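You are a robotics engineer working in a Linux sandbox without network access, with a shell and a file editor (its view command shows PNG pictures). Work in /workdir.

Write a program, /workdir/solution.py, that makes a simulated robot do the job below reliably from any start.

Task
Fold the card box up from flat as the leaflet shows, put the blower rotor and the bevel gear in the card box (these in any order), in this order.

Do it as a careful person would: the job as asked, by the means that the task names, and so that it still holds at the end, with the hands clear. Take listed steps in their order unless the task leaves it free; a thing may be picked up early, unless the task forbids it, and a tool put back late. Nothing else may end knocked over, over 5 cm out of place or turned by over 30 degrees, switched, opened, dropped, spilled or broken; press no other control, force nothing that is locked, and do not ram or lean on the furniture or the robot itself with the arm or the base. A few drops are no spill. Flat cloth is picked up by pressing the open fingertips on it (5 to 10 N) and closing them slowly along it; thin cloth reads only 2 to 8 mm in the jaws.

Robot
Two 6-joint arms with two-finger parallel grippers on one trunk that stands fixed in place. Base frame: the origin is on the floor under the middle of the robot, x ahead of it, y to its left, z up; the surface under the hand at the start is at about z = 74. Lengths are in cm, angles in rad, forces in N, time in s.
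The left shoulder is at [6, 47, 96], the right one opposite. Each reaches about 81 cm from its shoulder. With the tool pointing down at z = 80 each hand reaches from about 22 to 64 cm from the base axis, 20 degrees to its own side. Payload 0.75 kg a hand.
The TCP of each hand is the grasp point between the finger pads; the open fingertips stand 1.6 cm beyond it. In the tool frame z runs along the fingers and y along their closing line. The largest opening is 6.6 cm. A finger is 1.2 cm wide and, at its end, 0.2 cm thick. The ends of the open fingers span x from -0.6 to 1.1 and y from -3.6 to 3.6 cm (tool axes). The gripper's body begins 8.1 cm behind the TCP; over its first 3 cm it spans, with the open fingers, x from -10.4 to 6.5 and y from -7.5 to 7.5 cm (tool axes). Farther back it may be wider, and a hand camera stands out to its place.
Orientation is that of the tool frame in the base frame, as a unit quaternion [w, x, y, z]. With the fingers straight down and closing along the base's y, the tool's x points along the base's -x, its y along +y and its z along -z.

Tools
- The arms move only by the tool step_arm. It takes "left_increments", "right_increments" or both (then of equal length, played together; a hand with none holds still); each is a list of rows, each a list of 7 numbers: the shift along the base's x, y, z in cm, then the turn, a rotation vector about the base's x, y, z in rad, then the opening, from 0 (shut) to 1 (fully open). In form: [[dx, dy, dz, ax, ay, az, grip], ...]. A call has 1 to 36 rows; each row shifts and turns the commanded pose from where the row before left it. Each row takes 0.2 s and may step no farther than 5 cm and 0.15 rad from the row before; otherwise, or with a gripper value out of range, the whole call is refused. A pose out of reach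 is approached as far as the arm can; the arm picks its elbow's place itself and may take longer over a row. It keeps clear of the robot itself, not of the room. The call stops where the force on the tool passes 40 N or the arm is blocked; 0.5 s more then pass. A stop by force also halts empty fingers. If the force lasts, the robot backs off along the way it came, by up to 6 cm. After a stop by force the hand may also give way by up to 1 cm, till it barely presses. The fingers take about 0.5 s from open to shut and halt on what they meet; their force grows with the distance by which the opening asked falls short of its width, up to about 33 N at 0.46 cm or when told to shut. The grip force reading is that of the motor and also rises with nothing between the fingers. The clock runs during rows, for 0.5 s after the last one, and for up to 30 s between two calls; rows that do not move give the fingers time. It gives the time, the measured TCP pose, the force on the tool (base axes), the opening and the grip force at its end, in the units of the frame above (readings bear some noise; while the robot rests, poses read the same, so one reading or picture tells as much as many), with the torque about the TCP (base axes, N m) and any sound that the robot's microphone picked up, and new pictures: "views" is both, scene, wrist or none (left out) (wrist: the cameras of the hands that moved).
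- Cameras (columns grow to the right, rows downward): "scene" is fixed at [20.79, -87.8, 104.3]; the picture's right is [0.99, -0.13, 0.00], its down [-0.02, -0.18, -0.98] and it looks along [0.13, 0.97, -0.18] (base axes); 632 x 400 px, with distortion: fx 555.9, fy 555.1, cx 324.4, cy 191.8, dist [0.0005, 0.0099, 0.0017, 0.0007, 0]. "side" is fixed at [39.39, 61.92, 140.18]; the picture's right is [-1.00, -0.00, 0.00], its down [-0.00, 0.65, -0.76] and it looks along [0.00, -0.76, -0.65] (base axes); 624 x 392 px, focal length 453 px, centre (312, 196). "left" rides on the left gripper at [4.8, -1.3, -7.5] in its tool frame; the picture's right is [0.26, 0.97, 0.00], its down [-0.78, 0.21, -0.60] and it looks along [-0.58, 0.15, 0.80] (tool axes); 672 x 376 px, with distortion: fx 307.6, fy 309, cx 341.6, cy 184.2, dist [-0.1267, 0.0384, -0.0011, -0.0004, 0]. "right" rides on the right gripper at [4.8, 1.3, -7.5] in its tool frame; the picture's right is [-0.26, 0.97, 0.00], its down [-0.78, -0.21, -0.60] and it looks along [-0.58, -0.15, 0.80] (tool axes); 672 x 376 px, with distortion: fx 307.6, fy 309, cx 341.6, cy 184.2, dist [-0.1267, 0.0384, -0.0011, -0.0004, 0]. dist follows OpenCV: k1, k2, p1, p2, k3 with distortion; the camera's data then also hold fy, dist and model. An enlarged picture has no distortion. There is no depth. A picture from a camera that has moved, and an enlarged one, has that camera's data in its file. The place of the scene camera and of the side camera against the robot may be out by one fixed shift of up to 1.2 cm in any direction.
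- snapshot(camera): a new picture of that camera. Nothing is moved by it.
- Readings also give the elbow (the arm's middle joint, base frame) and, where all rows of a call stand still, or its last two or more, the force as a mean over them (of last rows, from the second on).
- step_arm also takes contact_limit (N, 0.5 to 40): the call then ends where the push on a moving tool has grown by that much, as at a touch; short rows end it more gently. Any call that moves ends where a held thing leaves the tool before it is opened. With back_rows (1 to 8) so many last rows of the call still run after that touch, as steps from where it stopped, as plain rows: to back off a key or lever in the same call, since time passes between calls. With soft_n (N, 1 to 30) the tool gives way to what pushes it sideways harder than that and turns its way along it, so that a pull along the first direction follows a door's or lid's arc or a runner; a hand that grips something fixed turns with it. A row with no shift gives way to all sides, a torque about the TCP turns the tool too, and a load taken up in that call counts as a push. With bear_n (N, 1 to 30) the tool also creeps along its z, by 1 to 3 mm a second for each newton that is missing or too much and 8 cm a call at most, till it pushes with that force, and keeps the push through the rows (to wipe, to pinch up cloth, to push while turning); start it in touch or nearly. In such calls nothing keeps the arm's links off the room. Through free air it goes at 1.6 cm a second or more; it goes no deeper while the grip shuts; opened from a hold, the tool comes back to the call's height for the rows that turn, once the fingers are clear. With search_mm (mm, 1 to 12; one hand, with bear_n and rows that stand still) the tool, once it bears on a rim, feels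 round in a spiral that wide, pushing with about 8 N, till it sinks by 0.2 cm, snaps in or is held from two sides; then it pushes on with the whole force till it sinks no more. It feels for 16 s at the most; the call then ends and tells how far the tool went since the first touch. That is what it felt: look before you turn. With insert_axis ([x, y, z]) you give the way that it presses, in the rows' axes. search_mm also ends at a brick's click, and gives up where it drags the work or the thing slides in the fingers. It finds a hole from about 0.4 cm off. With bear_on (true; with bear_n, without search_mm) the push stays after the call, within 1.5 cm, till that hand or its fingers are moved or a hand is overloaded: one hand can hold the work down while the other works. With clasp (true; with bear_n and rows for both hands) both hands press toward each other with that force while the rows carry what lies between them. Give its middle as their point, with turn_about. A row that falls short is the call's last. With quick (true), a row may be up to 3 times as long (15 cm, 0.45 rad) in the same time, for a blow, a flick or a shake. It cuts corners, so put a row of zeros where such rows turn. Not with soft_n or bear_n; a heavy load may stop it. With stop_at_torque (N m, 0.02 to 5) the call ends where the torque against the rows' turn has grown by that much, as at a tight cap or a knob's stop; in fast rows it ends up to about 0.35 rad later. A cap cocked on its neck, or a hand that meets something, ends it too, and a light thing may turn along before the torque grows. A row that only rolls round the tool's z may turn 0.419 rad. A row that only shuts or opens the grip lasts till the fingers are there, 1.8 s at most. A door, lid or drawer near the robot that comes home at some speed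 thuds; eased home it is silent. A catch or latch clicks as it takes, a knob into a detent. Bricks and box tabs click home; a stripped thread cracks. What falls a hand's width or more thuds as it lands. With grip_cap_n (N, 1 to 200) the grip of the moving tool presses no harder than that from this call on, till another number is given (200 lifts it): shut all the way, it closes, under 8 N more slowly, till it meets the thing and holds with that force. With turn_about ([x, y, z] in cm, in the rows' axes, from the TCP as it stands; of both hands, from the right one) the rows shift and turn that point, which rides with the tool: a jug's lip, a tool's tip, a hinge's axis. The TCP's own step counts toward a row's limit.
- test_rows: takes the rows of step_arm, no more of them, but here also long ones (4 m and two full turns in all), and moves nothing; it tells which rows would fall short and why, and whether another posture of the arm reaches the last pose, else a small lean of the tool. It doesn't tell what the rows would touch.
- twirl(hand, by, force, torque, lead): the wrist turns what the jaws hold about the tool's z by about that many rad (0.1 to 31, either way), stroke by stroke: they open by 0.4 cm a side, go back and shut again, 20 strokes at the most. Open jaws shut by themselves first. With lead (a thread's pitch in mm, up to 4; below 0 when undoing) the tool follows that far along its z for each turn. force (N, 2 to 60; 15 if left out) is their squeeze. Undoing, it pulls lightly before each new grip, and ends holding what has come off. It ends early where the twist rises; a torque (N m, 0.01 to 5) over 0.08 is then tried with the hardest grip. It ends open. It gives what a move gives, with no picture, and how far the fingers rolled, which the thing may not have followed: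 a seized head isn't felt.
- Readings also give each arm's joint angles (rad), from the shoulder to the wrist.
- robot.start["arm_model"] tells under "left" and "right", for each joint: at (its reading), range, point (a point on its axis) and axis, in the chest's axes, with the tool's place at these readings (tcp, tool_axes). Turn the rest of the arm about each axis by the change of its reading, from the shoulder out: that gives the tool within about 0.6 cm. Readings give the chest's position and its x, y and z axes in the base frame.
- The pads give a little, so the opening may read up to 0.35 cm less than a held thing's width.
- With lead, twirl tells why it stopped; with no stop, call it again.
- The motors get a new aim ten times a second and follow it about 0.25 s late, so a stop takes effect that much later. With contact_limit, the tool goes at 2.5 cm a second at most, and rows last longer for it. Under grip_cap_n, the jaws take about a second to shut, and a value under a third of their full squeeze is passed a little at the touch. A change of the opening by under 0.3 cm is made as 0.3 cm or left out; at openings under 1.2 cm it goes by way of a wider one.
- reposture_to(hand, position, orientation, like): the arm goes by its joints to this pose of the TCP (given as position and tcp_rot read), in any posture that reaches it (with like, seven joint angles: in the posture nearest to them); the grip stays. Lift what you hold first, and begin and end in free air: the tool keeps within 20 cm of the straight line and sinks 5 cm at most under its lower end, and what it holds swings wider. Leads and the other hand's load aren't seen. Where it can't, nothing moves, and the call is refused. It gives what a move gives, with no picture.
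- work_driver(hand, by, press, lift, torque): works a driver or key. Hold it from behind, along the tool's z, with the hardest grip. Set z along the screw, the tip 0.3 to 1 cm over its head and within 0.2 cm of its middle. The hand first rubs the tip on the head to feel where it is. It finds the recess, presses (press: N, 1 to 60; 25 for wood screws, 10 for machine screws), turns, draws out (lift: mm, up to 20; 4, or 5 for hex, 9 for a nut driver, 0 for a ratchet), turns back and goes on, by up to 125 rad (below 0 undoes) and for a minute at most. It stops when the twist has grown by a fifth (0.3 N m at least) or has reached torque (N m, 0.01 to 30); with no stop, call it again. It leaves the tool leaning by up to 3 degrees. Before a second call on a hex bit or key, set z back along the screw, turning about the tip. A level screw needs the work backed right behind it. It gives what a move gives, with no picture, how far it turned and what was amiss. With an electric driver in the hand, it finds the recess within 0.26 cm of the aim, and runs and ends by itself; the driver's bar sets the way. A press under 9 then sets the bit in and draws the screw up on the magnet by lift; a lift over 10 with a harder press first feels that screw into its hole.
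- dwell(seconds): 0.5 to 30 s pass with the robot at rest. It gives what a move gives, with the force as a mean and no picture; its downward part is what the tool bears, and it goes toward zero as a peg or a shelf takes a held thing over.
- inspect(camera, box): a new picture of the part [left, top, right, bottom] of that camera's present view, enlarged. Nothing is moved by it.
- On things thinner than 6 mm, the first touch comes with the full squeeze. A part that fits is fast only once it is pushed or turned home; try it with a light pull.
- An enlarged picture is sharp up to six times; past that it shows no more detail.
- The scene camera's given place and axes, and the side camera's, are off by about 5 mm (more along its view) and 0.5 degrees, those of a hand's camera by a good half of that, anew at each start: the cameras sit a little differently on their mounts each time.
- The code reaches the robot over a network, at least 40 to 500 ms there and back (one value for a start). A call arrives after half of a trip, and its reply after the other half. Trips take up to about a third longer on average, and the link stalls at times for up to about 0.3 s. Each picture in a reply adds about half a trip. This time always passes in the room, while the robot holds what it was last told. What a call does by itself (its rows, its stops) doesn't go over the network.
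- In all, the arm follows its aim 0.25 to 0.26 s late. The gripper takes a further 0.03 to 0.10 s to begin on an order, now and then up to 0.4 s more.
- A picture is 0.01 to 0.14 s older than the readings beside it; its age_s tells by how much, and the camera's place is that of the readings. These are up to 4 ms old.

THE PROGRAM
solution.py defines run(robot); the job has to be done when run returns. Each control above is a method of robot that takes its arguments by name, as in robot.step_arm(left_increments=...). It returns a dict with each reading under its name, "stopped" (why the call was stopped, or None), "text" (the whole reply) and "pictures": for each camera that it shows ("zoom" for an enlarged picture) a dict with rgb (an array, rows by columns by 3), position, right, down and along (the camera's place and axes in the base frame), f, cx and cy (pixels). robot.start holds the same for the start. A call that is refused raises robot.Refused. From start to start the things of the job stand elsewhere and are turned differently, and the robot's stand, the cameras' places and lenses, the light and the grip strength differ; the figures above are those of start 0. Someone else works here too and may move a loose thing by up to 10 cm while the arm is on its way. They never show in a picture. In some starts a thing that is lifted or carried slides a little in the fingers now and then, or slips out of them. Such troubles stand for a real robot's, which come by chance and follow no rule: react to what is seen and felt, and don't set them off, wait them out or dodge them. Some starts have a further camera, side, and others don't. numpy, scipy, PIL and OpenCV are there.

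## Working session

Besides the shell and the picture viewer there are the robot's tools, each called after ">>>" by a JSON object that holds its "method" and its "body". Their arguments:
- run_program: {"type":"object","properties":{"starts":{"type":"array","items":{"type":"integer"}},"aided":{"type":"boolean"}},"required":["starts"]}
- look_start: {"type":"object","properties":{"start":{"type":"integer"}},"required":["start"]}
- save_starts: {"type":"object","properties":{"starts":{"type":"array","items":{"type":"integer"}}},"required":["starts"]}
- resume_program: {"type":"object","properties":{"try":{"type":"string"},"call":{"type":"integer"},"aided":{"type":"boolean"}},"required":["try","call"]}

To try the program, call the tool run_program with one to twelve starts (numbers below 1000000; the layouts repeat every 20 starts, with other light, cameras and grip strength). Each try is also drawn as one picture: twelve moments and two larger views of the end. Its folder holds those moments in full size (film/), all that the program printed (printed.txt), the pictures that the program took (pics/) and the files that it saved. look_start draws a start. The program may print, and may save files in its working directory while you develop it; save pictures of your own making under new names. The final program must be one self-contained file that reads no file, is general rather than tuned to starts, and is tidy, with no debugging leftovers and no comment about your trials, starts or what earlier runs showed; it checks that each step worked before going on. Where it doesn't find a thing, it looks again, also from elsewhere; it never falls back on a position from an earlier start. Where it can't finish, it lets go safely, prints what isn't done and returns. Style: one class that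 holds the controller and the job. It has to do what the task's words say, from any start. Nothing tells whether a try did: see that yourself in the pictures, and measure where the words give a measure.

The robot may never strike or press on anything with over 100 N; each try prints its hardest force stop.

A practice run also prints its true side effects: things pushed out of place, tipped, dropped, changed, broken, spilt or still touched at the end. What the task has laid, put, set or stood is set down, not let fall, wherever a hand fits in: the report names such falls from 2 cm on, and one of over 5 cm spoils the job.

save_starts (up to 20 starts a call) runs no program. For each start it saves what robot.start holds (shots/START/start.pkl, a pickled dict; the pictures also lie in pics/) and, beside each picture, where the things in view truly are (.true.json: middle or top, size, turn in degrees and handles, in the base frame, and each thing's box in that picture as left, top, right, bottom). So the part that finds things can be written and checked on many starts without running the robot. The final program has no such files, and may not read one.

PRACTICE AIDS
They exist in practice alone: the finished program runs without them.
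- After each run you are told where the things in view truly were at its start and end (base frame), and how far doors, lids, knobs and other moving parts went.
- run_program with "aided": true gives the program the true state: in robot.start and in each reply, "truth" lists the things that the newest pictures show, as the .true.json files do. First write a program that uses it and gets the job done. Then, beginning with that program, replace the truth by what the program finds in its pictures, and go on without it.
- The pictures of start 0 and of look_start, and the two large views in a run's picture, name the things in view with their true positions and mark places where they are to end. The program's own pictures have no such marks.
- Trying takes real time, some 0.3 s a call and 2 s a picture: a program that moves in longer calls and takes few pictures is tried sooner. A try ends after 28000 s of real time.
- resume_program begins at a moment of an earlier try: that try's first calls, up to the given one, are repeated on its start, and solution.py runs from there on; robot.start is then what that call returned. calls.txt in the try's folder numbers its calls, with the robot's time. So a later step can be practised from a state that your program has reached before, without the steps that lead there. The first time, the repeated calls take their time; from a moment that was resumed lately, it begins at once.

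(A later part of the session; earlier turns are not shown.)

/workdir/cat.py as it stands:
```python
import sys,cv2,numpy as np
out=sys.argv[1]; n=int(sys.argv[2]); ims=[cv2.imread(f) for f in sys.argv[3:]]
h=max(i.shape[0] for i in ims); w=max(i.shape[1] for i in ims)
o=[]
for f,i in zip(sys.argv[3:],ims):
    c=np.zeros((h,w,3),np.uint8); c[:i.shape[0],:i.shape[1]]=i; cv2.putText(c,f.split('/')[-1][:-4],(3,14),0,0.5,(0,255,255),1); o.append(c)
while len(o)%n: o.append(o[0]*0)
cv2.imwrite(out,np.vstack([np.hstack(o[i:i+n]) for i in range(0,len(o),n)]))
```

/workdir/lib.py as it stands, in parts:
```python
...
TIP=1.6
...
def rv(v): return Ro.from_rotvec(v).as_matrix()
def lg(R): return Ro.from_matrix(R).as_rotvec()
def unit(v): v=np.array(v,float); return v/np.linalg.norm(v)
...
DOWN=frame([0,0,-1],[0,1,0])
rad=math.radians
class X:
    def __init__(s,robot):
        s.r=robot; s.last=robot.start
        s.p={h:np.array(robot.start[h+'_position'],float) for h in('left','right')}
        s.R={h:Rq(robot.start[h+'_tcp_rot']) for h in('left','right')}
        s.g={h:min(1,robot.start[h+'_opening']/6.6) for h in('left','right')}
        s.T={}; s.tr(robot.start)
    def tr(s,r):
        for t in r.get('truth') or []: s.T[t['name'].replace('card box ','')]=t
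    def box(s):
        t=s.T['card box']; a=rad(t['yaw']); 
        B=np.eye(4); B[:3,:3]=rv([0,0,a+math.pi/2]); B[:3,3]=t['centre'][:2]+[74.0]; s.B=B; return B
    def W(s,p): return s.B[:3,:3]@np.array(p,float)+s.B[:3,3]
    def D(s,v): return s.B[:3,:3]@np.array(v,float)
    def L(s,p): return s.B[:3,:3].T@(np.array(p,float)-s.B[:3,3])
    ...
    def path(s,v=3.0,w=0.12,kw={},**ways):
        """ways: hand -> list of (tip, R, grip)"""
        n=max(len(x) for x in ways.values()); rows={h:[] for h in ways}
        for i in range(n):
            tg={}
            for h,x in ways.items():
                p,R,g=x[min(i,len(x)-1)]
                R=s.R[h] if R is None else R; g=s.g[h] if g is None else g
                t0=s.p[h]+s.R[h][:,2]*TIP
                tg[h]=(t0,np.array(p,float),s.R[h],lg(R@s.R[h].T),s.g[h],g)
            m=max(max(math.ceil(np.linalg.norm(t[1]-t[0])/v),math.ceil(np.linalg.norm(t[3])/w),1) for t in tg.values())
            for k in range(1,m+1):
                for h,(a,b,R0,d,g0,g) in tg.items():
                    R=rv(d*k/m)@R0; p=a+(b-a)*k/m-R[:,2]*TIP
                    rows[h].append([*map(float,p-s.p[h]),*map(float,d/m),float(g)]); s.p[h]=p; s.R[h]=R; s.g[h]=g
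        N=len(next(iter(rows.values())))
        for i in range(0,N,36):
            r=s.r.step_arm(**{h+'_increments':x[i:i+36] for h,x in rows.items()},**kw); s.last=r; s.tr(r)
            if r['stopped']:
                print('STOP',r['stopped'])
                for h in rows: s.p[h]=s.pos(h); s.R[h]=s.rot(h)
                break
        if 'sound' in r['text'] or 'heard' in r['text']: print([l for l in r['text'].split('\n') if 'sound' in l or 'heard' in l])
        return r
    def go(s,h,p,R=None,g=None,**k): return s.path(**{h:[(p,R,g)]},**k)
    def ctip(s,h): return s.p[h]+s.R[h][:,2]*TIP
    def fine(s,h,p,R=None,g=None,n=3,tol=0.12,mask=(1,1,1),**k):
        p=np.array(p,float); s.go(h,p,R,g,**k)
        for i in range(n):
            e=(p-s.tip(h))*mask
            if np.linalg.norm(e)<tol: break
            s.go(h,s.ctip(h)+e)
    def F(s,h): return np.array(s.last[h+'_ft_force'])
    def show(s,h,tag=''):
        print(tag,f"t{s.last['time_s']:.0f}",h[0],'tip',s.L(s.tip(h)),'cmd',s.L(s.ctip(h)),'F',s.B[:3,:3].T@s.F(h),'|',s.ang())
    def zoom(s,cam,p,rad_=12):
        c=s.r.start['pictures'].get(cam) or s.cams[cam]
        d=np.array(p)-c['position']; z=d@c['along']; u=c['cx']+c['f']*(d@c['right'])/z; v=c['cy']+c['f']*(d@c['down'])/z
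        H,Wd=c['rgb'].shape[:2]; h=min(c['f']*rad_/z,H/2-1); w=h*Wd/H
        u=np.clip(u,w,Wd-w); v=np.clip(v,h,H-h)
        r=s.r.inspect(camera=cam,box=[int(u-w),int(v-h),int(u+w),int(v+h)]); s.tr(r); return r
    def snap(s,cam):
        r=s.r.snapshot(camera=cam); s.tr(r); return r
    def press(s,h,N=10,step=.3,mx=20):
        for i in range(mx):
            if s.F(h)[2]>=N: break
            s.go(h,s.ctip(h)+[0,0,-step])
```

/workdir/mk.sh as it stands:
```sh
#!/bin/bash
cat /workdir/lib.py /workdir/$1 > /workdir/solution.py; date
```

View /workdir/v/a.png

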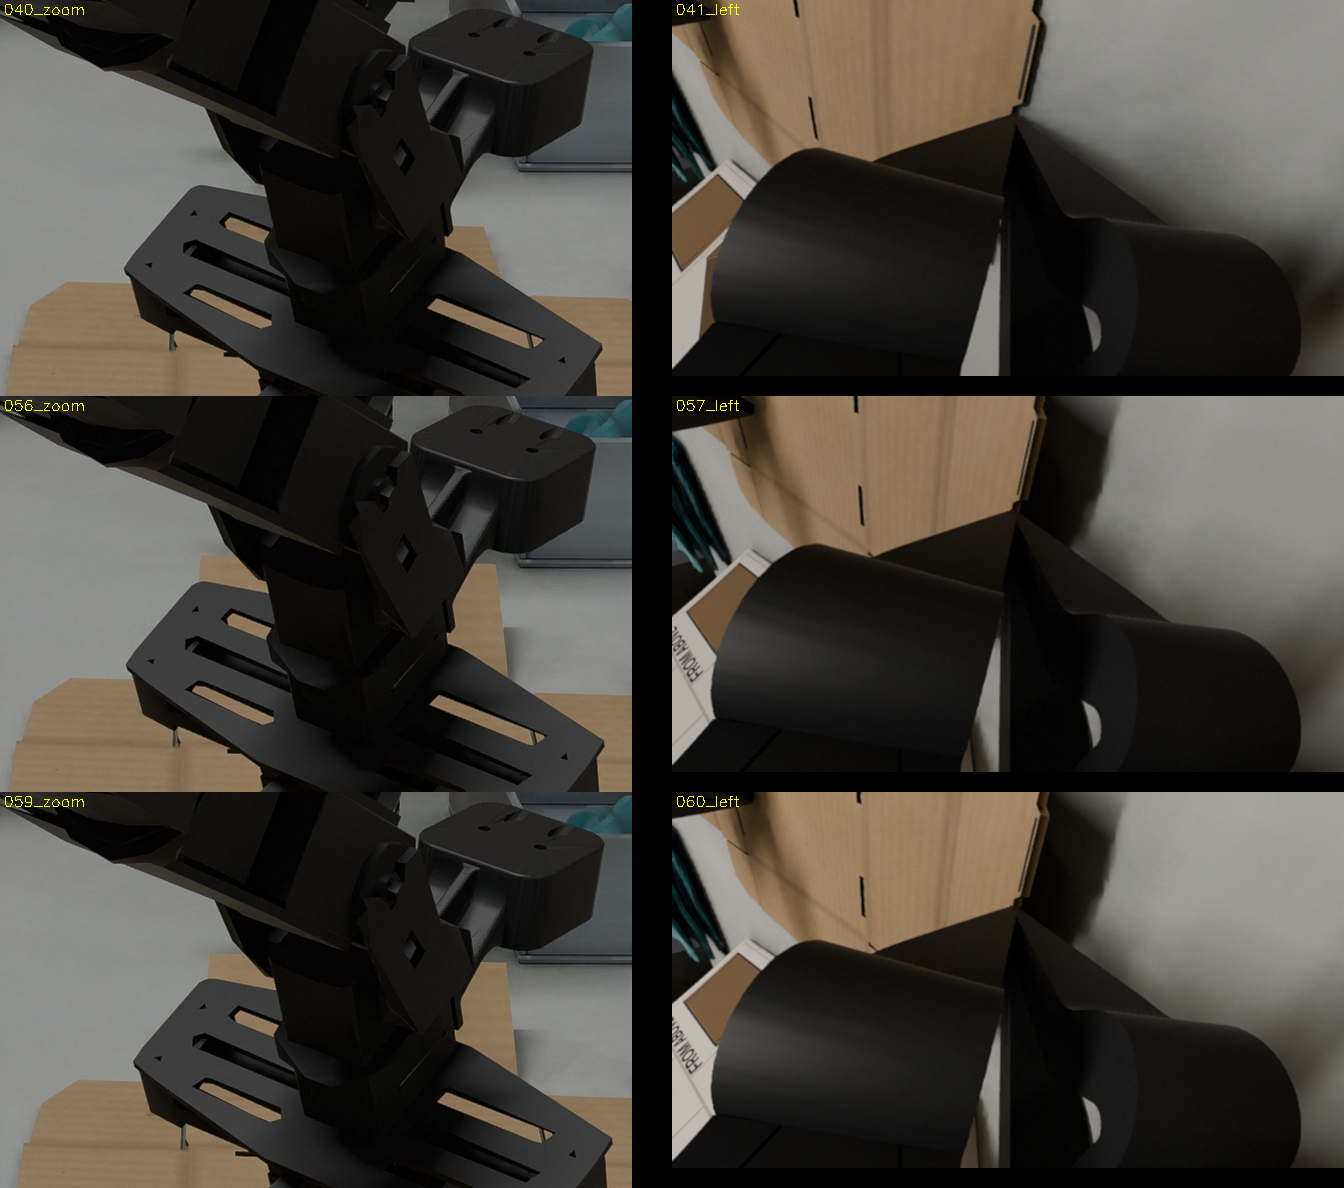

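```bash
cd /workdir; cat > e2.py <<'E'
def run(robot):
    x=X(robot); x.box(); W,D=x.W,x.D
    Rr=rv(unit([0.8,-0.6,0])*rad(25))@rv([0,0,rad(55)])@DOWN
    Rl=rv(D([0,1,0])*-rad(25))@rv([0,0,rad(-93)])@DOWN
    x.path(right=[(W([2,-9,8]),Rr,0)],left=[(W([-15,7,12]),Rl,0)])
    x.fine('right',W([2,-9,1.5]))
    x.press('right',12,.4); x.box(); x.show('right')
    x.fine('left',W([-14.3,7,1.2])); x.show('left')
    x.press('left',4,.2); x.show('left')
    x.go('left',x.ctip('left')+[0,0,.3]); x.show('left')
    for i in range(4):
        x.go('left',x.ctip('left')+D([.5,0,0])); x.show('left')
    x.snap('left'); x.zoom('side',W([-7,5,2]),12)
    c=x.L(x.ctip('left')); r0=-c[0]-6.65
    def at(a,r): return W([-6.65-r*math.cos(rad(a)),c[1],.15+r*math.sin(rad(a))])
    for a in range(5,50,10):
        x.go('left',at(a,r0+.3),v=.5); x.show('left',a)
    x.snap('left'); x.zoom('side',W([-7,5,2]),12)
    x.go('left',at(20,8.5),v=.5); x.show('left','rel')
    x.snap('left'); x.zoom('side',W([-7,5,2]),12)
    x.go('left',at(3,8.5),v=.5); x.go('left',at(5,5),v=.5); x.show('left','under')
    for top in (60,90,120,150):
        x.path(left=[(at(a,5),None,0) for a in range(20,top+1,10)],v=.5); x.show('left',top)
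        x.path(left=[(at(a,5),None,0) for a in range(top,9,-10)],v=.5); x.show('left','rel')
        r=robot.dwell(seconds=5); x.tr(r); x.show('left','5s')
    r=robot.dwell(seconds=30); x.tr(r); x.show('left','30s')
    x.snap('left'); x.zoom('side',W([-7,5,2]),12)
E
./mk.sh e2.py
```

```text
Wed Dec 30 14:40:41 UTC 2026
```

>>> {"method": "run_program", "body": {"starts": [6], "aided": true}}

```text
start 6: the program ran to its end; ended at 144 s after 69 calls; force stops 0; side effects: om box is still touched; picture: runs/006_start6/film.png
truly, at the start (base frame, cm): card box middle [42.0, 9.5, 74.1], turned -93.0 degrees; blower rotor middle [34.2, -25.7, 75.7], turned -148.0 degrees; card box inside top [42.4, 9.5, 74.3], turned -93.0 degrees; bevel gear middle [38.4, -32.5, 75.6], turned -148.0 degrees; card box front wall middle [32.2, 10.1, 74.1], turned to 0.0 degrees (shut 90.0, open 0.0); card box right inner wall middle [40.8, -11.4, 74.1], turned to 0.0 degrees (shut 90.0, open 0.0); order tray middle [36.3, -29.1, 74.6], turned -148.0 degrees; card box right front ear middle [31.5, -3.4, 74.1], turned to 0.0 degrees (shut 90.0, open 0.0); card box right wall top middle [41.0, -7.9, 74.1], turned to 0.0 degrees (shut 90.0, open 0.0); card box right outer wall middle [41.2, -4.5, 74.1], turned to 0.0 degrees (shut 90.0, open 0.0); card box back wall middle [51.8, 9.0, 74.1], turned to 0.0 degrees (shut 90.0, open 0.0); card box left front ear middle [33.1, 23.5, 74.1], turned to 0.0 degrees (shut 90.0, open 0.0); card box left outer wall middle [42.8, 23.5, 74.1], turned to 0.0 degrees (shut 90.0, open 0.0); card box right back ear middle [50.9, -4.5, 74.1], turned to 0.0 degrees (shut 90.0, open 0.0); card box left wall top middle [43.0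, 27.0, 74.1], turned to 0.0 degrees (shut 90.0, open 0.0); card box left back ear middle [52.4, 22.4, 74.1], turned to 0.0 degrees (shut 90.0, open 0.0)
truly, at the end (base frame, cm): card box middle [42.4, 10.3, 74.1], turned -92.0 degrees; blower rotor middle [34.2, -25.7, 75.7], turned -148.0 degrees; card box inside top [42.8, 10.3, 74.3], turned -92.0 degrees; bevel gear middle [38.4, -32.5, 75.6], turned -148.0 degrees; card box right outer wall middle [41.9, -3.7, 74.1], turned to 0.0 degrees (shut 90.0, open 0.0); card box right wall top middle [41.7, -7.2, 74.2], turned to -0.0 degrees (shut 90.0, open 0.0); card box right back ear middle [51.5, -3.6, 74.1], turned to 0.0 degrees (shut 90.0, open 0.0); card box right inner wall middle [41.6, -10.6, 74.2], turned to 0.0 degrees (shut 90.0, open 0.0); card box right front ear middle [32.2, -2.8, 74.1], turned to 0.0 degrees (shut 90.0, open 0.0); card box back wall middle [52.2, 9.9, 74.1], turned to 0.0 degrees (shut 90.0, open 0.0); card box front wall middle [32.6, 10.7, 74.2], turned to -0.0 degrees (shut 90.0, open 0.0); card box left front ear middle [33.3, 24.2, 74.2], turned to -0.0 degrees (shut 90.0, open 0.0); card box left outer wall middle [43.0, 24.3, 74.2], turned to -0.0 degrees (shut 90.0, open 0.0); card box left wall top middle [43.2, 27.8, 74.2], turned to 0.0 degrees (shut 90.0, open 0.0); card box left back ear middle [52.7, 23.4, 74.2], turned to -0.0 degrees (shut 90.0, open 0.0); card box left inner wall middle [43.3, 31.2, 74.2], turned to 0.0 degrees (shut 90.0, open 0.0)
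truly, parts that move: card box front wall turns from 90 (shut) to 0 (open) degrees: 0 at the start, 0 to 0 on the way, -0 at the end; card box right inner wall turns from 90 (shut) to 0 (open) degrees: 0 at the start, 0 to 0 on the way, 0 at the end; card box right front ear turns from 90 (shut) to 0 (open) degrees: 0 at the start, 0 to 0 on the way, 0 at the end; card box right wall top turns from 90 (shut) to 0 (open) degrees: 0 at the start, 0 to 0 on the way, -0 at the end; card box right outer wall turns from 90 (shut) to 0 (open) degrees: 0 at the start, 0 to 0 on the way, 0 at the end; card box back wall turns from 90 (shut) to 0 (open) degrees: 0 at the start, 0 to 0 on the way, 0 at the end; card box left front ear turns from 90 (shut) to 0 (open) degrees: 0 at the start, 0 to 0 on the way, -0 at the end; card box left outer wall turns from 90 (shut) to 0 (open) degrees: 0 at the start, 0 to 0 on the way, -0 at the end
 F [-2.97  3.15  2.1 ] |  box[42.4, 10.2, 74.1] -93 t0
 t37 l tip [-13.15   7.24   4.3 ] cmd [-10.99   7.46 -11.9 ] F [-3.49  3.62  1.6 ] |  box[42.4, 10.2, 74.1] -93 t0
5 t43 l tip [-13.09   7.44  15.89] cmd [-11.27   7.46   0.55] F [ 0.55  0.93 -2.9 ] |  box[42.4, 10.2, 74.1] -93 t0
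15 t44 l tip [-12.99   7.31  16.69] cmd [-11.13   7.46   1.35] F [-0.13  0.59 -3.1 ] |  box[42.4, 10.2, 74.1] -93 t0
25 t45 l tip [-12.94   7.14  17.43] cmd [-10.86   7.46   2.11] F [-0.57 -0.53 -3.2 ] |  box[42.4, 10.2, 74.1] -93 t0
35 t46 l tip [-12.58   7.16  18.1 ] cmd [-10.45   7.46   2.81] F [-0.33 -1.32 -4.7 ] |  box[42.4, 10.2, 74.1] -93 t0
45 t47 l tip [-11.97   7.15  18.77] cmd [-9.93  7.46  3.43] F [-1.78 -0.49 -2.2 ] |  box[42.4, 10.2, 74.1] -93 t0
rel t50 l tip [-16.24   6.92  18.92] cmd [-14.64   7.46   3.06] F [ 2.64 -4.47 -0.7 ] |  box[42.4, 10.2, 74.1] -93 t0
under t54 l tip [-13.61   7.18  16.65] cmd [-11.63   7.46   0.59] F [-3.59  3.52 -0.2 ] |  box[42.4, 10.2, 74.1] -93 t0
60 t57 l tip [-11.22   7.03  20.01] cmd [-9.15  7.46  4.48] F [-0.87  1.26 -2.3 ] |  box[42.4, 10.2, 74.1] -93 t0
rel t60 l tip [-13.09   6.97  17.42] cmd [-11.57   7.46   1.02] F [ 1.52 -0.42  2.1 ] |  box[42.4, 10.2, 74.1] -93 t0
5s t60 l tip [-13.09   6.97  17.42] cmd [-11.57   7.46   1.02] F [ 1.52 -0.42  2.1 ] |  box[42.4, 10.2, 74.1] -93 t0
90 t70 l tip [-8.68  7.1  20.97] cmd [-6.65  7.46  5.15] F [-2.67  3.26 -0.8 ] |  box[42.4, 10.2, 74.1] -93 t0
rel t74 l tip [-13.01   7.04  17.4 ] cmd [-11.57   7.46   1.02] F [ 1.14 -0.74  2.7 ] |  box[42.4, 10.2, 74.1] -93 t0
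5s t74 l tip [-13.01   7.04  17.4 ] cmd [-11.57   7.46   1.02] F [ 1.14 -0.74  2.7 ] |  box[42.4, 10.2, 74.1] -93 t0
120 t84 l tip [-6.23  7.13 20.34] cmd [-4.15  7.46  4.48] F [-3.17  3.14 -0.3 ] |  box[42.4, 10.3, 74.1] -93 t0
rel t89 l tip [-13.07   6.99  17.5 ] cmd [-11.57   7.46   1.02] F [ 0.22 -0.39  2.7 ] |  box[42.4, 10.3, 74.1] -93 t0
5s t89 l tip [-13.07   6.99  17.5 ] cmd [-11.57   7.46   1.02] F [ 0.22 -0.39  2.7 ] |  box[42.4, 10.3, 74.1] -93 t0
150 t101 l tip [-4.48  7.04 18.48] cmd [-2.32  7.46  2.65] F [-4.79  3.55 -0.2 ] |  box[42.4, 10.3, 74.1] -93 t0
rel t108 l tip [-13.03   6.99  17.44] cmd [-11.57   7.46   1.02] F [ 0.02 -0.4   2.3 ] |  box[42.4, 10.3, 74.1] -93 t0
5s t108 l tip [-13.03   6.99  17.44] cmd [-11.57   7.46   1.02] F [ 0.02 -0.4   2.3 ] |  box[42.4, 10.3, 74.1] -92 t0
30s t108 l tip [-13.03   6.99  17.44] cmd [-11.57   7.46   1.02] F [ 0.02 -0.4   2.3 ] |  box[42.4, 10.3, 74.1] -92 t0
```

```bash
cd /workdir; d=$(ls -d runs/* | tail -1); python3 cat.py v/a.png 2 $(ls $d/pics/*.png | grep -v 000_); head -12 $d/printed.txt
```

```text
 t12 r tip [ 2.06 -8.89  0.36] cmd [ 1.81 -8.78 -1.  ] F [-5.96 -8.52 12.  ] |  box[42.3, 10.0, 74.1] -93 t0
 t16 l tip [-14.74   6.87   4.31] cmd [-12.99   7.46  -8.2 ] F [ 0.84 -0.66  2.5 ] |  box[42.4, 10.1, 74.1] -93 t0
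 t33 l tip [-14.78   7.08   4.08] cmd [-12.99   7.46 -12.2 ] F [0.4  0.02 1.8 ] |  box[42.4, 10.2, 74.1] -93 t0
 t34 l tip [-14.85   7.16   4.07] cmd [-12.99   7.46 -11.9 ] F [ 0.89 -1.76 -2.2 ] |  box[42.4, 10.2, 74.1] -93 t0
 t34 l tip [-14.62   7.42   4.04] cmd [-12.49   7.46 -11.9 ] F [-2.32  2.28 -0.2 ] |  box[42.4, 10.2, 74.1] -93 t0
 t35 l tip [-14.09   7.41   4.22] cmd [-11.99   7.46 -11.9 ] F [-1.57  3.12  0.5 ] |  box[42.4, 10.2, 74.1] -93 t0
 t36 l tip [-13.58   7.36   4.36] cmd [-11.49   7.46 -11.9 ] F [-2.97  3.15  2.1 ] |  box[42.4, 10.2, 74.1] -93 t0
 t37 l tip [-13.15   7.24   4.3 ] cmd [-10.99   7.46 -11.9 ] F [-3.49  3.62  1.6 ] |  box[42.4, 10.2, 74.1] -93 t0
5 t43 l tip [-13.09   7.44  15.89] cmd [-11.27   7.46   0.55] F [ 0.55  0.93 -2.9 ] |  box[42.4, 10.2, 74.1] -93 t0
15 t44 l tip [-12.99   7.31  16.69] cmd [-11.13   7.46   1.35] F [-0.13  0.59 -3.1 ] |  box[42.4, 10.2, 74.1] -93 t0
25 t45 l tip [-12.94   7.14  17.43] cmd [-10.86   7.46   2.11] F [-0.57 -0.53 -3.2 ] |  box[42.4, 10.2, 74.1] -93 t0
35 t46 l tip [-12.58   7.16  18.1 ] cmd [-10.45   7.46   2.81] F [-0.33 -1.32 -4.7 ] |  box[42.4, 10.2, 74.1] -93 t0
```

View /workdir/v/a.png

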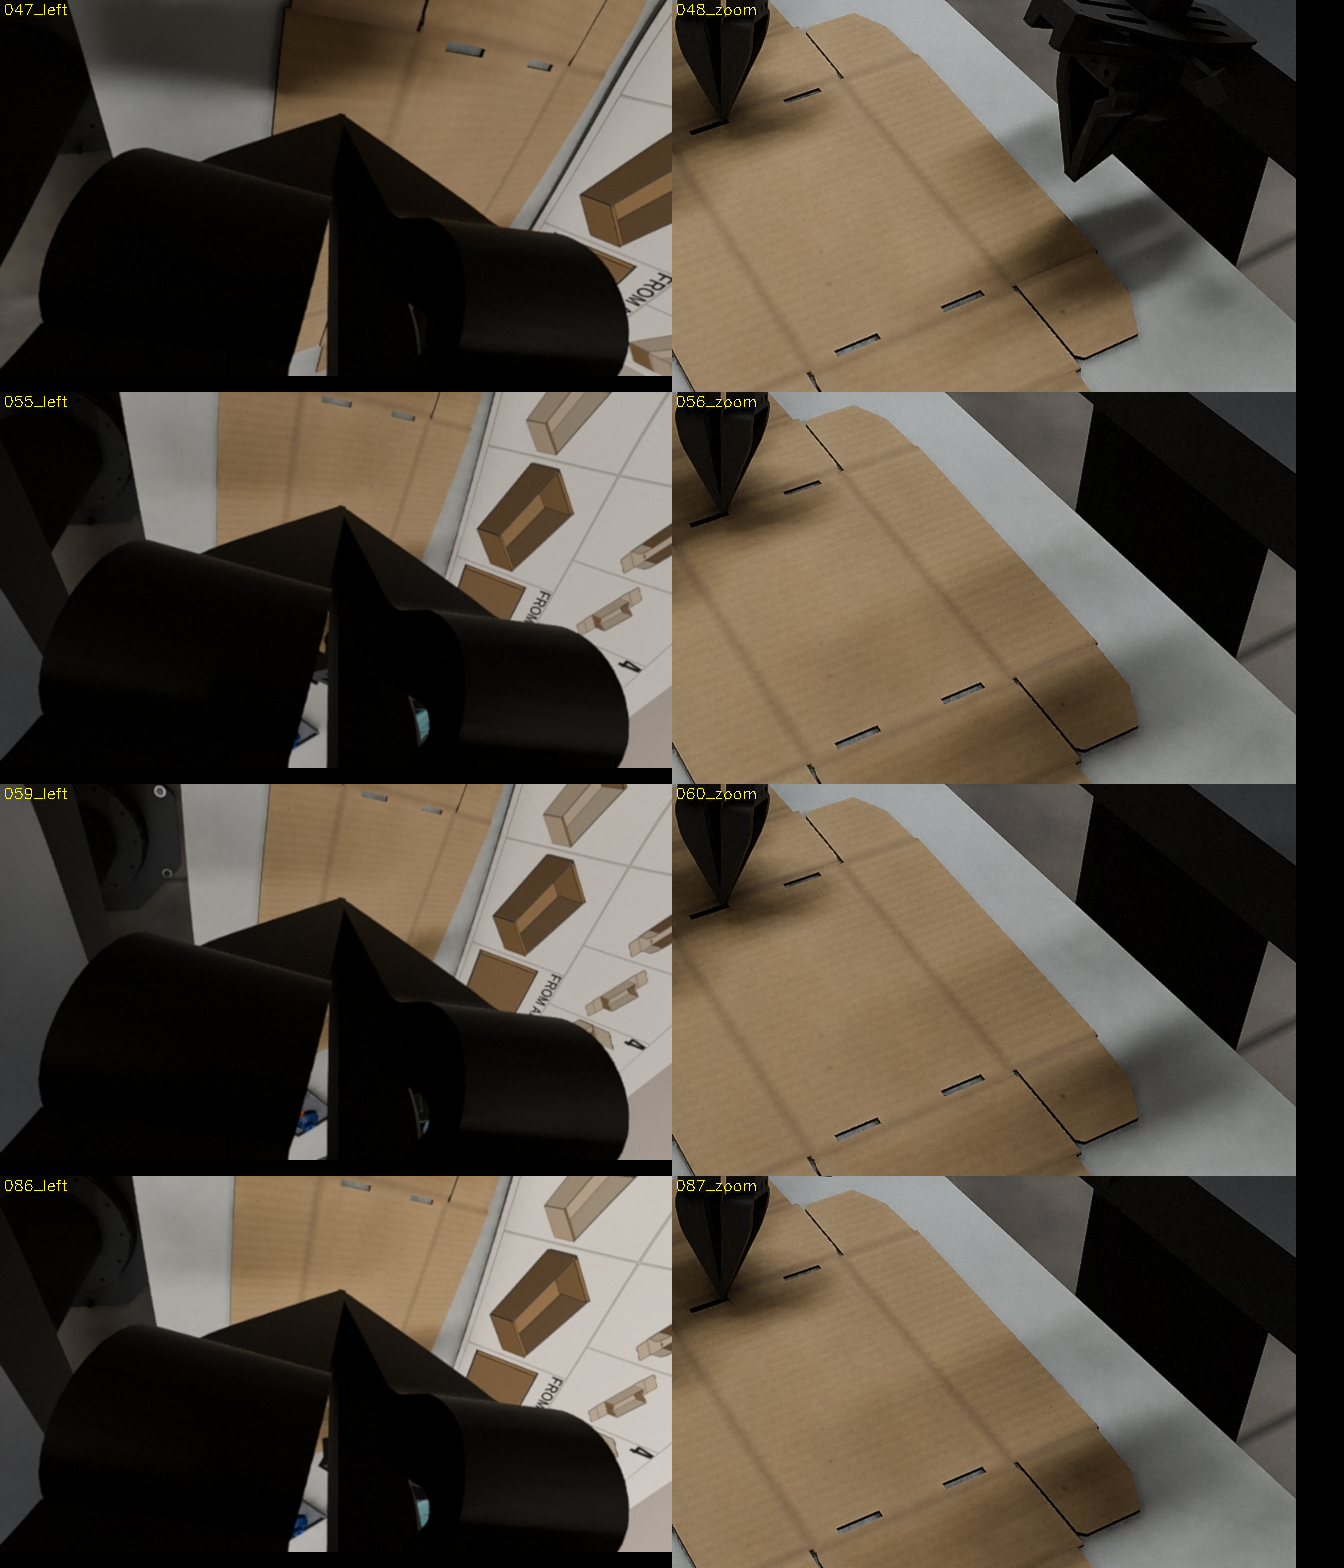

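```bash
cd /workdir; python3 - <<'E'
s=open('lib.py').read()
s=s.replace("""            if r['stopped']:""","""            odd=[l for l in r['text'].split('\\n') if not l.startswith(('time_s','left_','right_','chest','left joints','right joints'))]
            if odd: print('  #',odd)
            if r['stopped']:""").replace("""        if 'sound' in r['text'] or 'heard' in r['text']: print([l for l in r['text'].split('\\n') if 'sound' in l or 'heard' in l])\n""","").replace("print('STOP',r['stopped'])","pass")
s+='''    def test(s,h,p,R,g=0):
        d=np.array(p)-R[:,2]*TIP-s.p[h]
        return s.r.test_rows(**{h+'_increments':[[*map(float,d),*map(float,lg(R@s.R[h].T)),g]]})['text']
'''
open('lib.py','w').write(s)
s=open('e2.py').read()
s=s.replace("*-rad(25))@rv([0,0,rad(-93)])","*-rad(5))@rv([0,0,rad(-93)])").replace("x.snap('left'); ","").replace("r=robot.dwell(seconds=5); x.tr(r); x.show('left','5s')","").replace("seconds=30","seconds=10").replace("v=.5","v=1")
s=s.replace("    x.path(right=[(W([2,-9,8])","""    for yaw in (0,-90):
        for xx in (12,16,20,22,24,26,28):
            print(yaw,xx,x.test('left',[xx,15,74],rv([0,0,rad(yaw)])@DOWN))
    x.path(right=[(W([2,-9,8])""")
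open('e2.py','w').write(s)
E
./mk.sh e2.py
```

```text
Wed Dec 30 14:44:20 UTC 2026
```

>>> {"method": "run_program", "body": {"starts": [6], "aided": true}}

```text
start 6: the program ran to its end; ended at 68 s after 61 calls; force stops 0; side effects: om box is still touched; picture: runs/007_start6/film.png
truly, at the start (base frame, cm): card box middle [42.0, 9.5, 74.1], turned -93.0 degrees; blower rotor middle [34.2, -25.7, 75.7], turned -148.0 degrees; card box inside top [42.4, 9.5, 74.3], turned -93.0 degrees; bevel gear middle [38.4, -32.5, 75.6], turned -148.0 degrees; card box front wall middle [32.2, 10.1, 74.1], turned to 0.0 degrees (shut 90.0, open 0.0); card box right inner wall middle [40.8, -11.4, 74.1], turned to 0.0 degrees (shut 90.0, open 0.0); order tray middle [36.3, -29.1, 74.6], turned -148.0 degrees; card box right front ear middle [31.5, -3.4, 74.1], turned to 0.0 degrees (shut 90.0, open 0.0); card box right wall top middle [41.0, -7.9, 74.1], turned to 0.0 degrees (shut 90.0, open 0.0); card box right outer wall middle [41.2, -4.5, 74.1], turned to 0.0 degrees (shut 90.0, open 0.0); card box back wall middle [51.8, 9.0, 74.1], turned to 0.0 degrees (shut 90.0, open 0.0); card box left front ear middle [33.1, 23.5, 74.1], turned to 0.0 degrees (shut 90.0, open 0.0); card box left outer wall middle [42.8, 23.5, 74.1], turned to 0.0 degrees (shut 90.0, open 0.0); card box right back ear middle [50.9, -4.5, 74.1], turned to 0.0 degrees (shut 90.0, open 0.0); card box left wall top middle [43.0, 27.0, 74.1], turned to 0.0 degrees (shut 90.0, open 0.0); card box left back ear middle [52.4, 22.4, 74.1], turned to 0.0 degrees (shut 90.0, open 0.0)
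truly, at the end (base frame, cm): card box middle [42.6, 10.1, 74.1], turned -95.0 degrees; blower rotor middle [34.2, -25.7, 75.7], turned -148.0 degrees; card box inside top [43.0, 10.0, 74.3], turned -95.0 degrees; bevel gear middle [38.4, -32.5, 75.6], turned -148.0 degrees; card box right outer wall middle [41.5, -3.9, 74.2], turned to 0.0 degrees (shut 90.0, open 0.0); card box left front ear middle [34.1, 24.3, 74.2], turned to 0.0 degrees (shut 90.0, open 0.0); card box right wall top middle [41.2, -7.4, 74.2], turned to -0.0 degrees (shut 90.0, open 0.0); card box front wall middle [32.9, 10.8, 74.2], turned to -0.0 degrees (shut 90.0, open 0.0); card box right back ear middle [51.2, -4.2, 74.2], turned to 0.0 degrees (shut 90.0, open 0.0); card box right inner wall middle [41.0, -10.8, 74.2], turned to -0.0 degrees (shut 90.0, open 0.0); card box right front ear middle [31.9, -2.6, 74.2], turned to 0.0 degrees (shut 90.0, open 0.0); card box back wall middle [52.4, 9.3, 74.2], turned to 0.0 degrees (shut 90.0, open 0.0); card box left outer wall middle [43.8, 24.0, 74.2], turned to -0.0 degrees (shut 90.0, open 0.0); card box left wall top middle [44.1, 27.5, 74.2], turned to 0.0 degrees (shut 90.0, open 0.0); card box left inner wall middle [44.3, 30.9, 74.2], turned to -0.0 degrees (shut 90.0, open 0.0); card box left back ear middle [53.4, 22.7, 74.2], turned to 0.0 degrees (shut 90.0, open 0.0)
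truly, parts that move: card box front wall turns from 90 (shut) to 0 (open) degrees: 0 at the start, 0 to 0 on the way, -0 at the end; card box right inner wall turns from 90 (shut) to 0 (open) degrees: 0 at the start, 0 to 0 on the way, -0 at the end; card box right front ear turns from 90 (shut) to 0 (open) degrees: 0 at the start, 0 to 0 on the way, 0 at the end; card box right wall top turns from 90 (shut) to 0 (open) degrees: 0 at the start, 0 to 0 on the way, -0 at the end; card box right outer wall turns from 90 (shut) to 0 (open) degrees: 0 at the start, 0 to 0 on the way, 0 at the end; card box back wall turns from 90 (shut) to 0 (open) degrees: 0 at the start, 0 to 0 on the way, 0 at the end; card box left front ear turns from 90 (shut) to 0 (open) degrees: 0 at the start, 0 to 0 on the way, 0 at the end; card box left outer wall turns from 90 (shut) to 0 (open) degrees: 0 at the start, 0 to 0 on the way, -0 at the end
 cmd [-13.74   6.61  -0.78] F [-4.63  4.26  7.3 ] |  box[42.3, 9.9, 74.1] -93 t0
 t24 l tip [-14.3    7.08   0.15] cmd [-13.74   6.61  -0.48] F [-0.99  1.75  1.  ] |  box[42.3, 9.9, 74.1] -93 t0
 t24 l tip [-13.88   7.01   0.21] cmd [-13.24   6.61  -0.48] F [-2.96  3.05  2.6 ] |  box[42.3, 9.9, 74.1] -93 t0
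 t25 l tip [-13.48   6.99   0.22] cmd [-12.74   6.61  -0.48] F [-4.13  2.29  0.3 ] |  box[42.3, 9.9, 74.1] -93 t0
 t26 l tip [-13.21   6.99   0.13] cmd [-12.24   6.61  -0.48] F [-4.7   3.66  3.1 ] |  box[42.4, 9.9, 74.1] -94 t0
 t27 l tip [-13.19   6.99   0.1 ] cmd [-11.74   6.61  -0.48] F [-8.86  4.74  7.  ] |  box[42.4, 9.9, 74.1] -94 t0
5 t28 l tip [-12.83   7.29   0.54] cmd [-12.02   6.61   0.62] F [ 0.81 -0.26 -3.9 ] |  box[42.6, 10.0, 74.1] -95 t0
15 t29 l tip [-12.75   7.33   1.34] cmd [-11.86   6.61   1.55] F [-0.46 -0.73 -2.9 ] |  box[42.6, 10.0, 74.1] -95 t0
25 t30 l tip [-12.44   7.41   2.23] cmd [-11.54   6.61   2.43] F [ 0.33 -0.48 -2.9 ] |  box[42.6, 10.0, 74.1] -95 t0
35 t31 l tip [-11.98   7.28   3.05] cmd [-11.07   6.61   3.24] F [-0.77 -0.54 -3.5 ] |  box[42.6, 10.0, 74.1] -95 t0
45 t32 l tip [-11.37   7.2    3.68] cmd [-10.46   6.61   3.96] F [-0.4  -0.02 -3.8 ] |  box[42.6, 10.0, 74.1] -95 t0
rel t33 l tip [-14.92   7.03   3.23] cmd [-14.64   6.61   3.06] F [ 4.79 -3.45 -3.4 ] |  box[42.6, 10.0, 74.1] -95 t0
under t36 l tip [-12.25   7.14   1.23] cmd [-11.63   6.61   0.59] F [-3.69  3.61  1.3 ] |  box[42.6, 10.0, 74.1] -95 t0
60 t38 l tip [-10.08   7.2    4.23] cmd [-9.15  6.61  4.48] F [-0.99 -0.15 -3.  ] |  box[42.6, 10.0, 74.1] -95 t0
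rel t40 l tip [-11.59   6.82   1.98] cmd [-11.57   6.61   1.02] F [0.89 0.25 2.  ] |  box[42.6, 10.0, 74.1] -95 t0
90 t42 l tip [-7.25  7.09  5.66] cmd [-6.65  6.61  5.15] F [-4.47  3.07  1.4 ] |  box[42.6, 10.0, 74.1] -95 t0
rel t45 l tip [-11.62   6.81   2.  ] cmd [-11.57   6.61   1.02] F [ 1.21 -0.14  0.8 ] |  box[42.6, 10.0, 74.1] -95 t0
120 t48 l tip [-4.77  6.93  5.15] cmd [-4.15  6.61  4.48] F [-3.64  2.51  1.  ] |  box[42.6, 10.0, 74.1] -95 t0
rel t50 l tip [-11.53   6.83   1.93] cmd [-11.57   6.61   1.02] F [1.5  0.08 2.1 ] |  box[42.6, 10.0, 74.1] -95 t0
150 t54 l tip [-3.11  6.92  3.03] cmd [-2.32  6.61  2.65] F [-3.99  3.6   0.7 ] |  box[42.6, 10.0, 74.1] -95 t0
rel t58 l tip [-11.58   6.74   1.94] cmd [-11.57   6.61   1.02] F [0.67 0.64 2.5 ] |  box[42.6, 10.0, 74.1] -95 t0
30s t58 l tip [-11.58   6.74   1.94] cmd [-11.57   6.61   1.02] F [0.67 0.64 2.5 ] |  box[42.6, 10.1, 74.1] -95 t0
```

```bash
cd /workdir; d=$(ls -d runs/* | tail -1); python3 cat.py v/a.png 2 $(ls $d/pics/*.png | grep -v 000_); head -24 $d/printed.txt | cut -c1-260
```

```text
0 12 left hand would fall short: row 1 (row 1: the arm would meet the robot's body; short by 10.5 cm and 0.0 rad; no clear posture reaches the last pose from here)
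0 16 left hand would fall short: row 1 (row 1: the arm would meet the robot's body; short by 5.9 cm and 0.0 rad; no clear posture reaches the last pose from here)
0 20 left hand would fall short: row 1 (row 1: the arm would meet the robot's body; short by 1.2 cm and 0.0 rad; no clear posture reaches the last pose from here; it does with the tool turned by [-0.192, 0.192, 0.0] rad about the base axes)
0 22 every row is in reach
0 24 every row is in reach
0 26 every row is in reach
0 28 every row is in reach
-90 12 left hand would fall short: row 1 (row 1: the arm would meet the robot's body; short by 11.6 cm and 0.489 rad; no clear posture reaches the last pose from here)
-90 16 left hand would fall short: row 1 (row 1: the arm would meet the robot's body; short by 10.0 cm and 0.454 rad; no clear posture reaches the last pose from here)
-90 20 left hand would fall short: row 1 (row 1: the arm would meet the robot's body; short by 6.2 cm and 0.297 rad; no clear posture reaches the last pose from here)
-90 22 left hand would fall short: row 1 (row 1: the arm would meet the robot's body; short by 3.9 cm and 0.192 rad; no clear posture reaches the last pose from here; it does with the tool turned by [0.0, 0.524, 0.0] rad about the base axes)
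-90 24 every row is in reach
-90 26 every row is in reach
-90 28 every row is in reach
 t15 r tip [ 2.13 -8.71  0.17] cmd [ 1.97 -8.56 -0.97] F [-6.08 -6.23 12.4 ] |  box[42.2, 9.8, 74.1] -93 t0
 t18 l tip [-14.3    7.07   1.1 ] cmd [-13.74   6.61   0.42] F [-3.56  2.92  2.3 ] |  box[42.2, 9.8, 74.1] -93 t0
 t23 l tip [-14.26   6.98   0.13] cmd [-13.74   6.61  -0.78] F [-4.63  4.26  7.3 ] |  box[42.3, 9.9, 74.1] -93 t0
 t24 l tip [-14.3    7.08   0.15] cmd [-13.74   6.61  -0.48] F [-0.99  1.75  1.  ] |  box[42.3, 9.9, 74.1] -93 t0
 t24 l tip [-13.88   7.01   0.21] cmd [-13.24   6.61  -0.48] F [-2.96  3.05  2.6 ] |  box[42.3, 9.9, 74.1] -93 t0
 t25 l tip [-13.48   6.99   0.22] cmd [-12.74   6.61  -0.48] F [-4.13  2.29  0.3 ] |  box[42.3, 9.9, 74.1] -93 t0
 t26 l tip [-13.21   6.99   0.13] cmd [-12.24   6.61  -0.48] F [-4.7   3.66  3.1 ] |  box[42.4, 9.9, 74.1] -94 t0
 t27 l tip [-13.19   6.99   0.1 ] cmd [-11.74   6.61  -0.48] F [-8.86  4.74  7.  ] |  box[42.4, 9.9, 74.1] -94 t0
5 t28 l tip [-12.83   7.29   0.54] cmd [-12.02   6.61   0.62] F [ 0.81 -0.26 -3.9 ] |  box[42.6, 10.0, 74.1] -95 t0
15 t29 l tip [-12.75   7.33   1.34] cmd [-11.86   6.61   1.55] F [-0.46 -0.73 -2.9 ] |  box[42.6, 10.0, 74.1] -95 t0
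```

View /workdir/v/a.png

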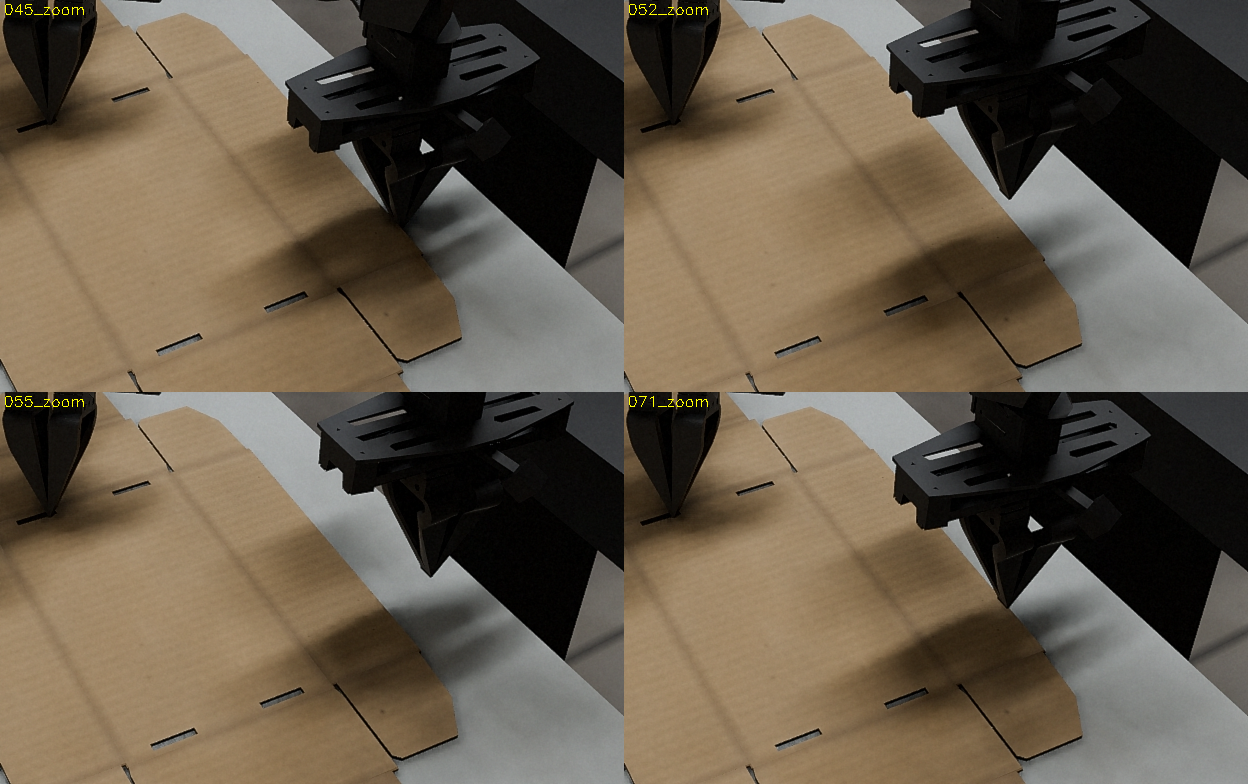

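```bash
cd /workdir; python3 - <<'E'
s=open('lib.py').read()
s=s.replace("class X:","_log=open('log.txt','w')\ndef print(*a):\n    _log.write(' '.join(str(b) for b in a)+'\\n'); _log.flush()\nclass X:")
open('lib.py','w').write(s)
E
cat > e2.py <<'E'
def run(robot):
    x=X(robot); x.box(); W,D=x.W,x.D
    Rr=rv(unit([1,-0.1,0])*rad(28))@rv([0,0,rad(20)])@DOWN
    Rl=rv(D([0,1,0])*-rad(20))@rv([-rad(15),0,0])@rv([0,0,rad(-3)])@DOWN
    x.path(right=[(W([5,-3,8]),Rr,0)],left=[(W([-14,3,12]),Rl,0)])
    x.fine('right',W([5,-1,1.5]))
    x.press('right',14,.4); x.box(); x.show('right')
    x.fine('left',W([-14.3,0,1.2])); x.show('left')
    x.press('left',4,.2); x.show('left')
    x.go('left',x.ctip('left')+[0,0,.3]); x.show('left')
    for i in range(8):
        x.go('left',x.ctip('left')+D([.5,0,0])); x.show('left')
        if x.F('left')[0]<-9: break
    x.zoom('side',W([-7,0,2]),12); x.box()
    c=x.L(x.ctip('left')); r0=-c[0]-6.65
    def at(a,r): return W([-6.65-r*math.cos(rad(a)),c[1],.15+r*math.sin(rad(a))])
    for a in range(5,50,10):
        x.go('left',at(a,r0),v=.5); x.show('left',a)
    x.zoom('side',W([-7,0,2]),12)
    if x.T['front wall']['now']<10: return
    x.go('left',at(30,7.5),v=.5); x.show('left','rel')
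    x.go('left',at(10,8.5),v=.5); x.show('left','rel')
    x.zoom('side',W([-7,0,2]),12)
    x.go('left',at(3,8.5),v=.5); x.go('left',at(5,5),v=.5); x.show('left','under')
    for top in (60,90,120,150):
        x.path(left=[(at(a,5),None,0) for a in range(20,top+1,10)],v=1); x.show('left',top)
        x.path(left=[(at(a,5),None,0) for a in range(top,9,-10)],v=1); x.show('left','rel')
    r=robot.dwell(seconds=10); x.tr(r); x.show('left','30s')
    x.zoom('side',W([-7,5,2]),12)
E
cat > last.sh <<'E'
#!/bin/bash
cd /workdir; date; d=$(ls -d runs/* | tail -1); echo $d; python3 cat.py v/a.png ${1:-2} $(ls $d/pics/*.png | grep -v 000_) 2>/dev/null; cat $d/log.txt | cut -c1-250
E
chmod +x last.sh; ./mk.sh e2.py
```

```text
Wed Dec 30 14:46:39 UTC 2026
```

>>> {"method": "run_program", "body": {"starts": [6], "aided": true}}

```text
start 6: the program ran to its end; ended at 36 s after 38 calls; force stops 0; side effects: om box is still touched; picture: runs/008_start6/film.png
truly, at the start (base frame, cm): card box middle [42.0, 9.5, 74.1], turned -93.0 degrees; blower rotor middle [34.2, -25.7, 75.7], turned -148.0 degrees; card box inside top [42.4, 9.5, 74.3], turned -93.0 degrees; bevel gear middle [38.4, -32.5, 75.6], turned -148.0 degrees; card box front wall middle [32.2, 10.1, 74.1], turned to 0.0 degrees (shut 90.0, open 0.0); card box right inner wall middle [40.8, -11.4, 74.1], turned to 0.0 degrees (shut 90.0, open 0.0); order tray middle [36.3, -29.1, 74.6], turned -148.0 degrees; card box right front ear middle [31.5, -3.4, 74.1], turned to 0.0 degrees (shut 90.0, open 0.0); card box right wall top middle [41.0, -7.9, 74.1], turned to 0.0 degrees (shut 90.0, open 0.0); card box right outer wall middle [41.2, -4.5, 74.1], turned to 0.0 degrees (shut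 90.0, open 0.0); card box back wall middle [51.8, 9.0, 74.1], turned to 0.0 degrees (shut 90.0, open 0.0); card box left front ear middle [33.1, 23.5, 74.1], turned to 0.0 degrees (shut 90.0, open 0.0); card box left outer wall middle [42.8, 23.5, 74.1], turned to 0.0 degrees (shut 90.0, open 0.0); card box right back ear middle [50.9, -4.5, 74.1], turned to 0.0 degrees (shut 90.0, open 0.0); card box left wall top middle [43.0, 27.0, 74.1], turned to 0.0 degrees (shut 90.0, open 0.0); card box left back ear middle [52.4, 22.4, 74.1], turned to 0.0 degrees (shut 90.0, open 0.0)
truly, at the end (base frame, cm): card box middle [42.3, 10.0, 74.1], turned -93.0 degrees; blower rotor middle [34.2, -25.7, 75.7], turned -148.0 degrees; card box inside top [42.7, 9.9, 74.3], turned -93.0 degrees; bevel gear middle [38.4, -32.5, 75.6], turned -148.0 degrees; card box front wall middle [32.5, 10.5, 74.1], turned to -0.0 degrees (shut 90.0, open 0.0); card box back wall middle [52.1, 9.4, 74.2], turned to 0.0 degrees (shut 90.0, open 0.0); card box right back ear middle [51.1, -4.1, 74.2], turned to 0.0 degrees (shut 90.0, open 0.0); card box right outer wall middle [41.5, -4.0, 74.2], turned to 0.0 degrees (shut 90.0, open 0.0); card box left front ear middle [33.4, 24.0, 74.2], turned to 0.0 degrees (shut 90.0, open 0.0); card box right front ear middle [31.8, -2.9, 74.2], turned to 0.0 degrees (shut 90.0, open 0.0); card box right wall top middle [41.3, -7.5, 74.2], turned to -0.0 degrees (shut 90.0, open 0.0); card box left back ear middle [52.7, 22.9, 74.2], turned to 0.0 degrees (shut 90.0, open 0.0); card box left outer wall middle [43.1, 23.9, 74.2], turned to 0.0 degrees (shut 90.0, open 0.0); card box right inner wall middle [41.1, -10.9, 74.2], turned to -0.0 degrees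 (shut 90.0, open 0.0); card box left wall top middle [43.3, 27.4, 74.2], turned to 0.0 degrees (shut 90.0, open 0.0); box leaflet middle [69.0, 10.2, 87.3], turned -82.0 degrees
truly, parts that move: card box front wall turns from 90 (shut) to 0 (open) degrees: 0 at the start, 0 to 0 on the way, -0 at the end; card box right inner wall turns from 90 (shut) to 0 (open) degrees: 0 at the start, 0 to 0 on the way, -0 at the end; card box right front ear turns from 90 (shut) to 0 (open) degrees: 0 at the start, 0 to 0 on the way, 0 at the end; card box right wall top turns from 90 (shut) to 0 (open) degrees: 0 at the start, 0 to 0 on the way, -0 at the end; card box right outer wall turns from 90 (shut) to 0 (open) degrees: 0 at the start, 0 to 0 on the way, 0 at the end; card box back wall turns from 90 (shut) to 0 (open) degrees: 0 at the start, 0 to 0 on the way, 0 at the end; card box left front ear turns from 90 (shut) to 0 (open) degrees: 0 at the start, 0 to 0 on the way, 0 at the end; card box left outer wall turns from 90 (shut) to 0 (open) degrees: 0 at the start, 0 to 0 on the way, 0 at the end
```

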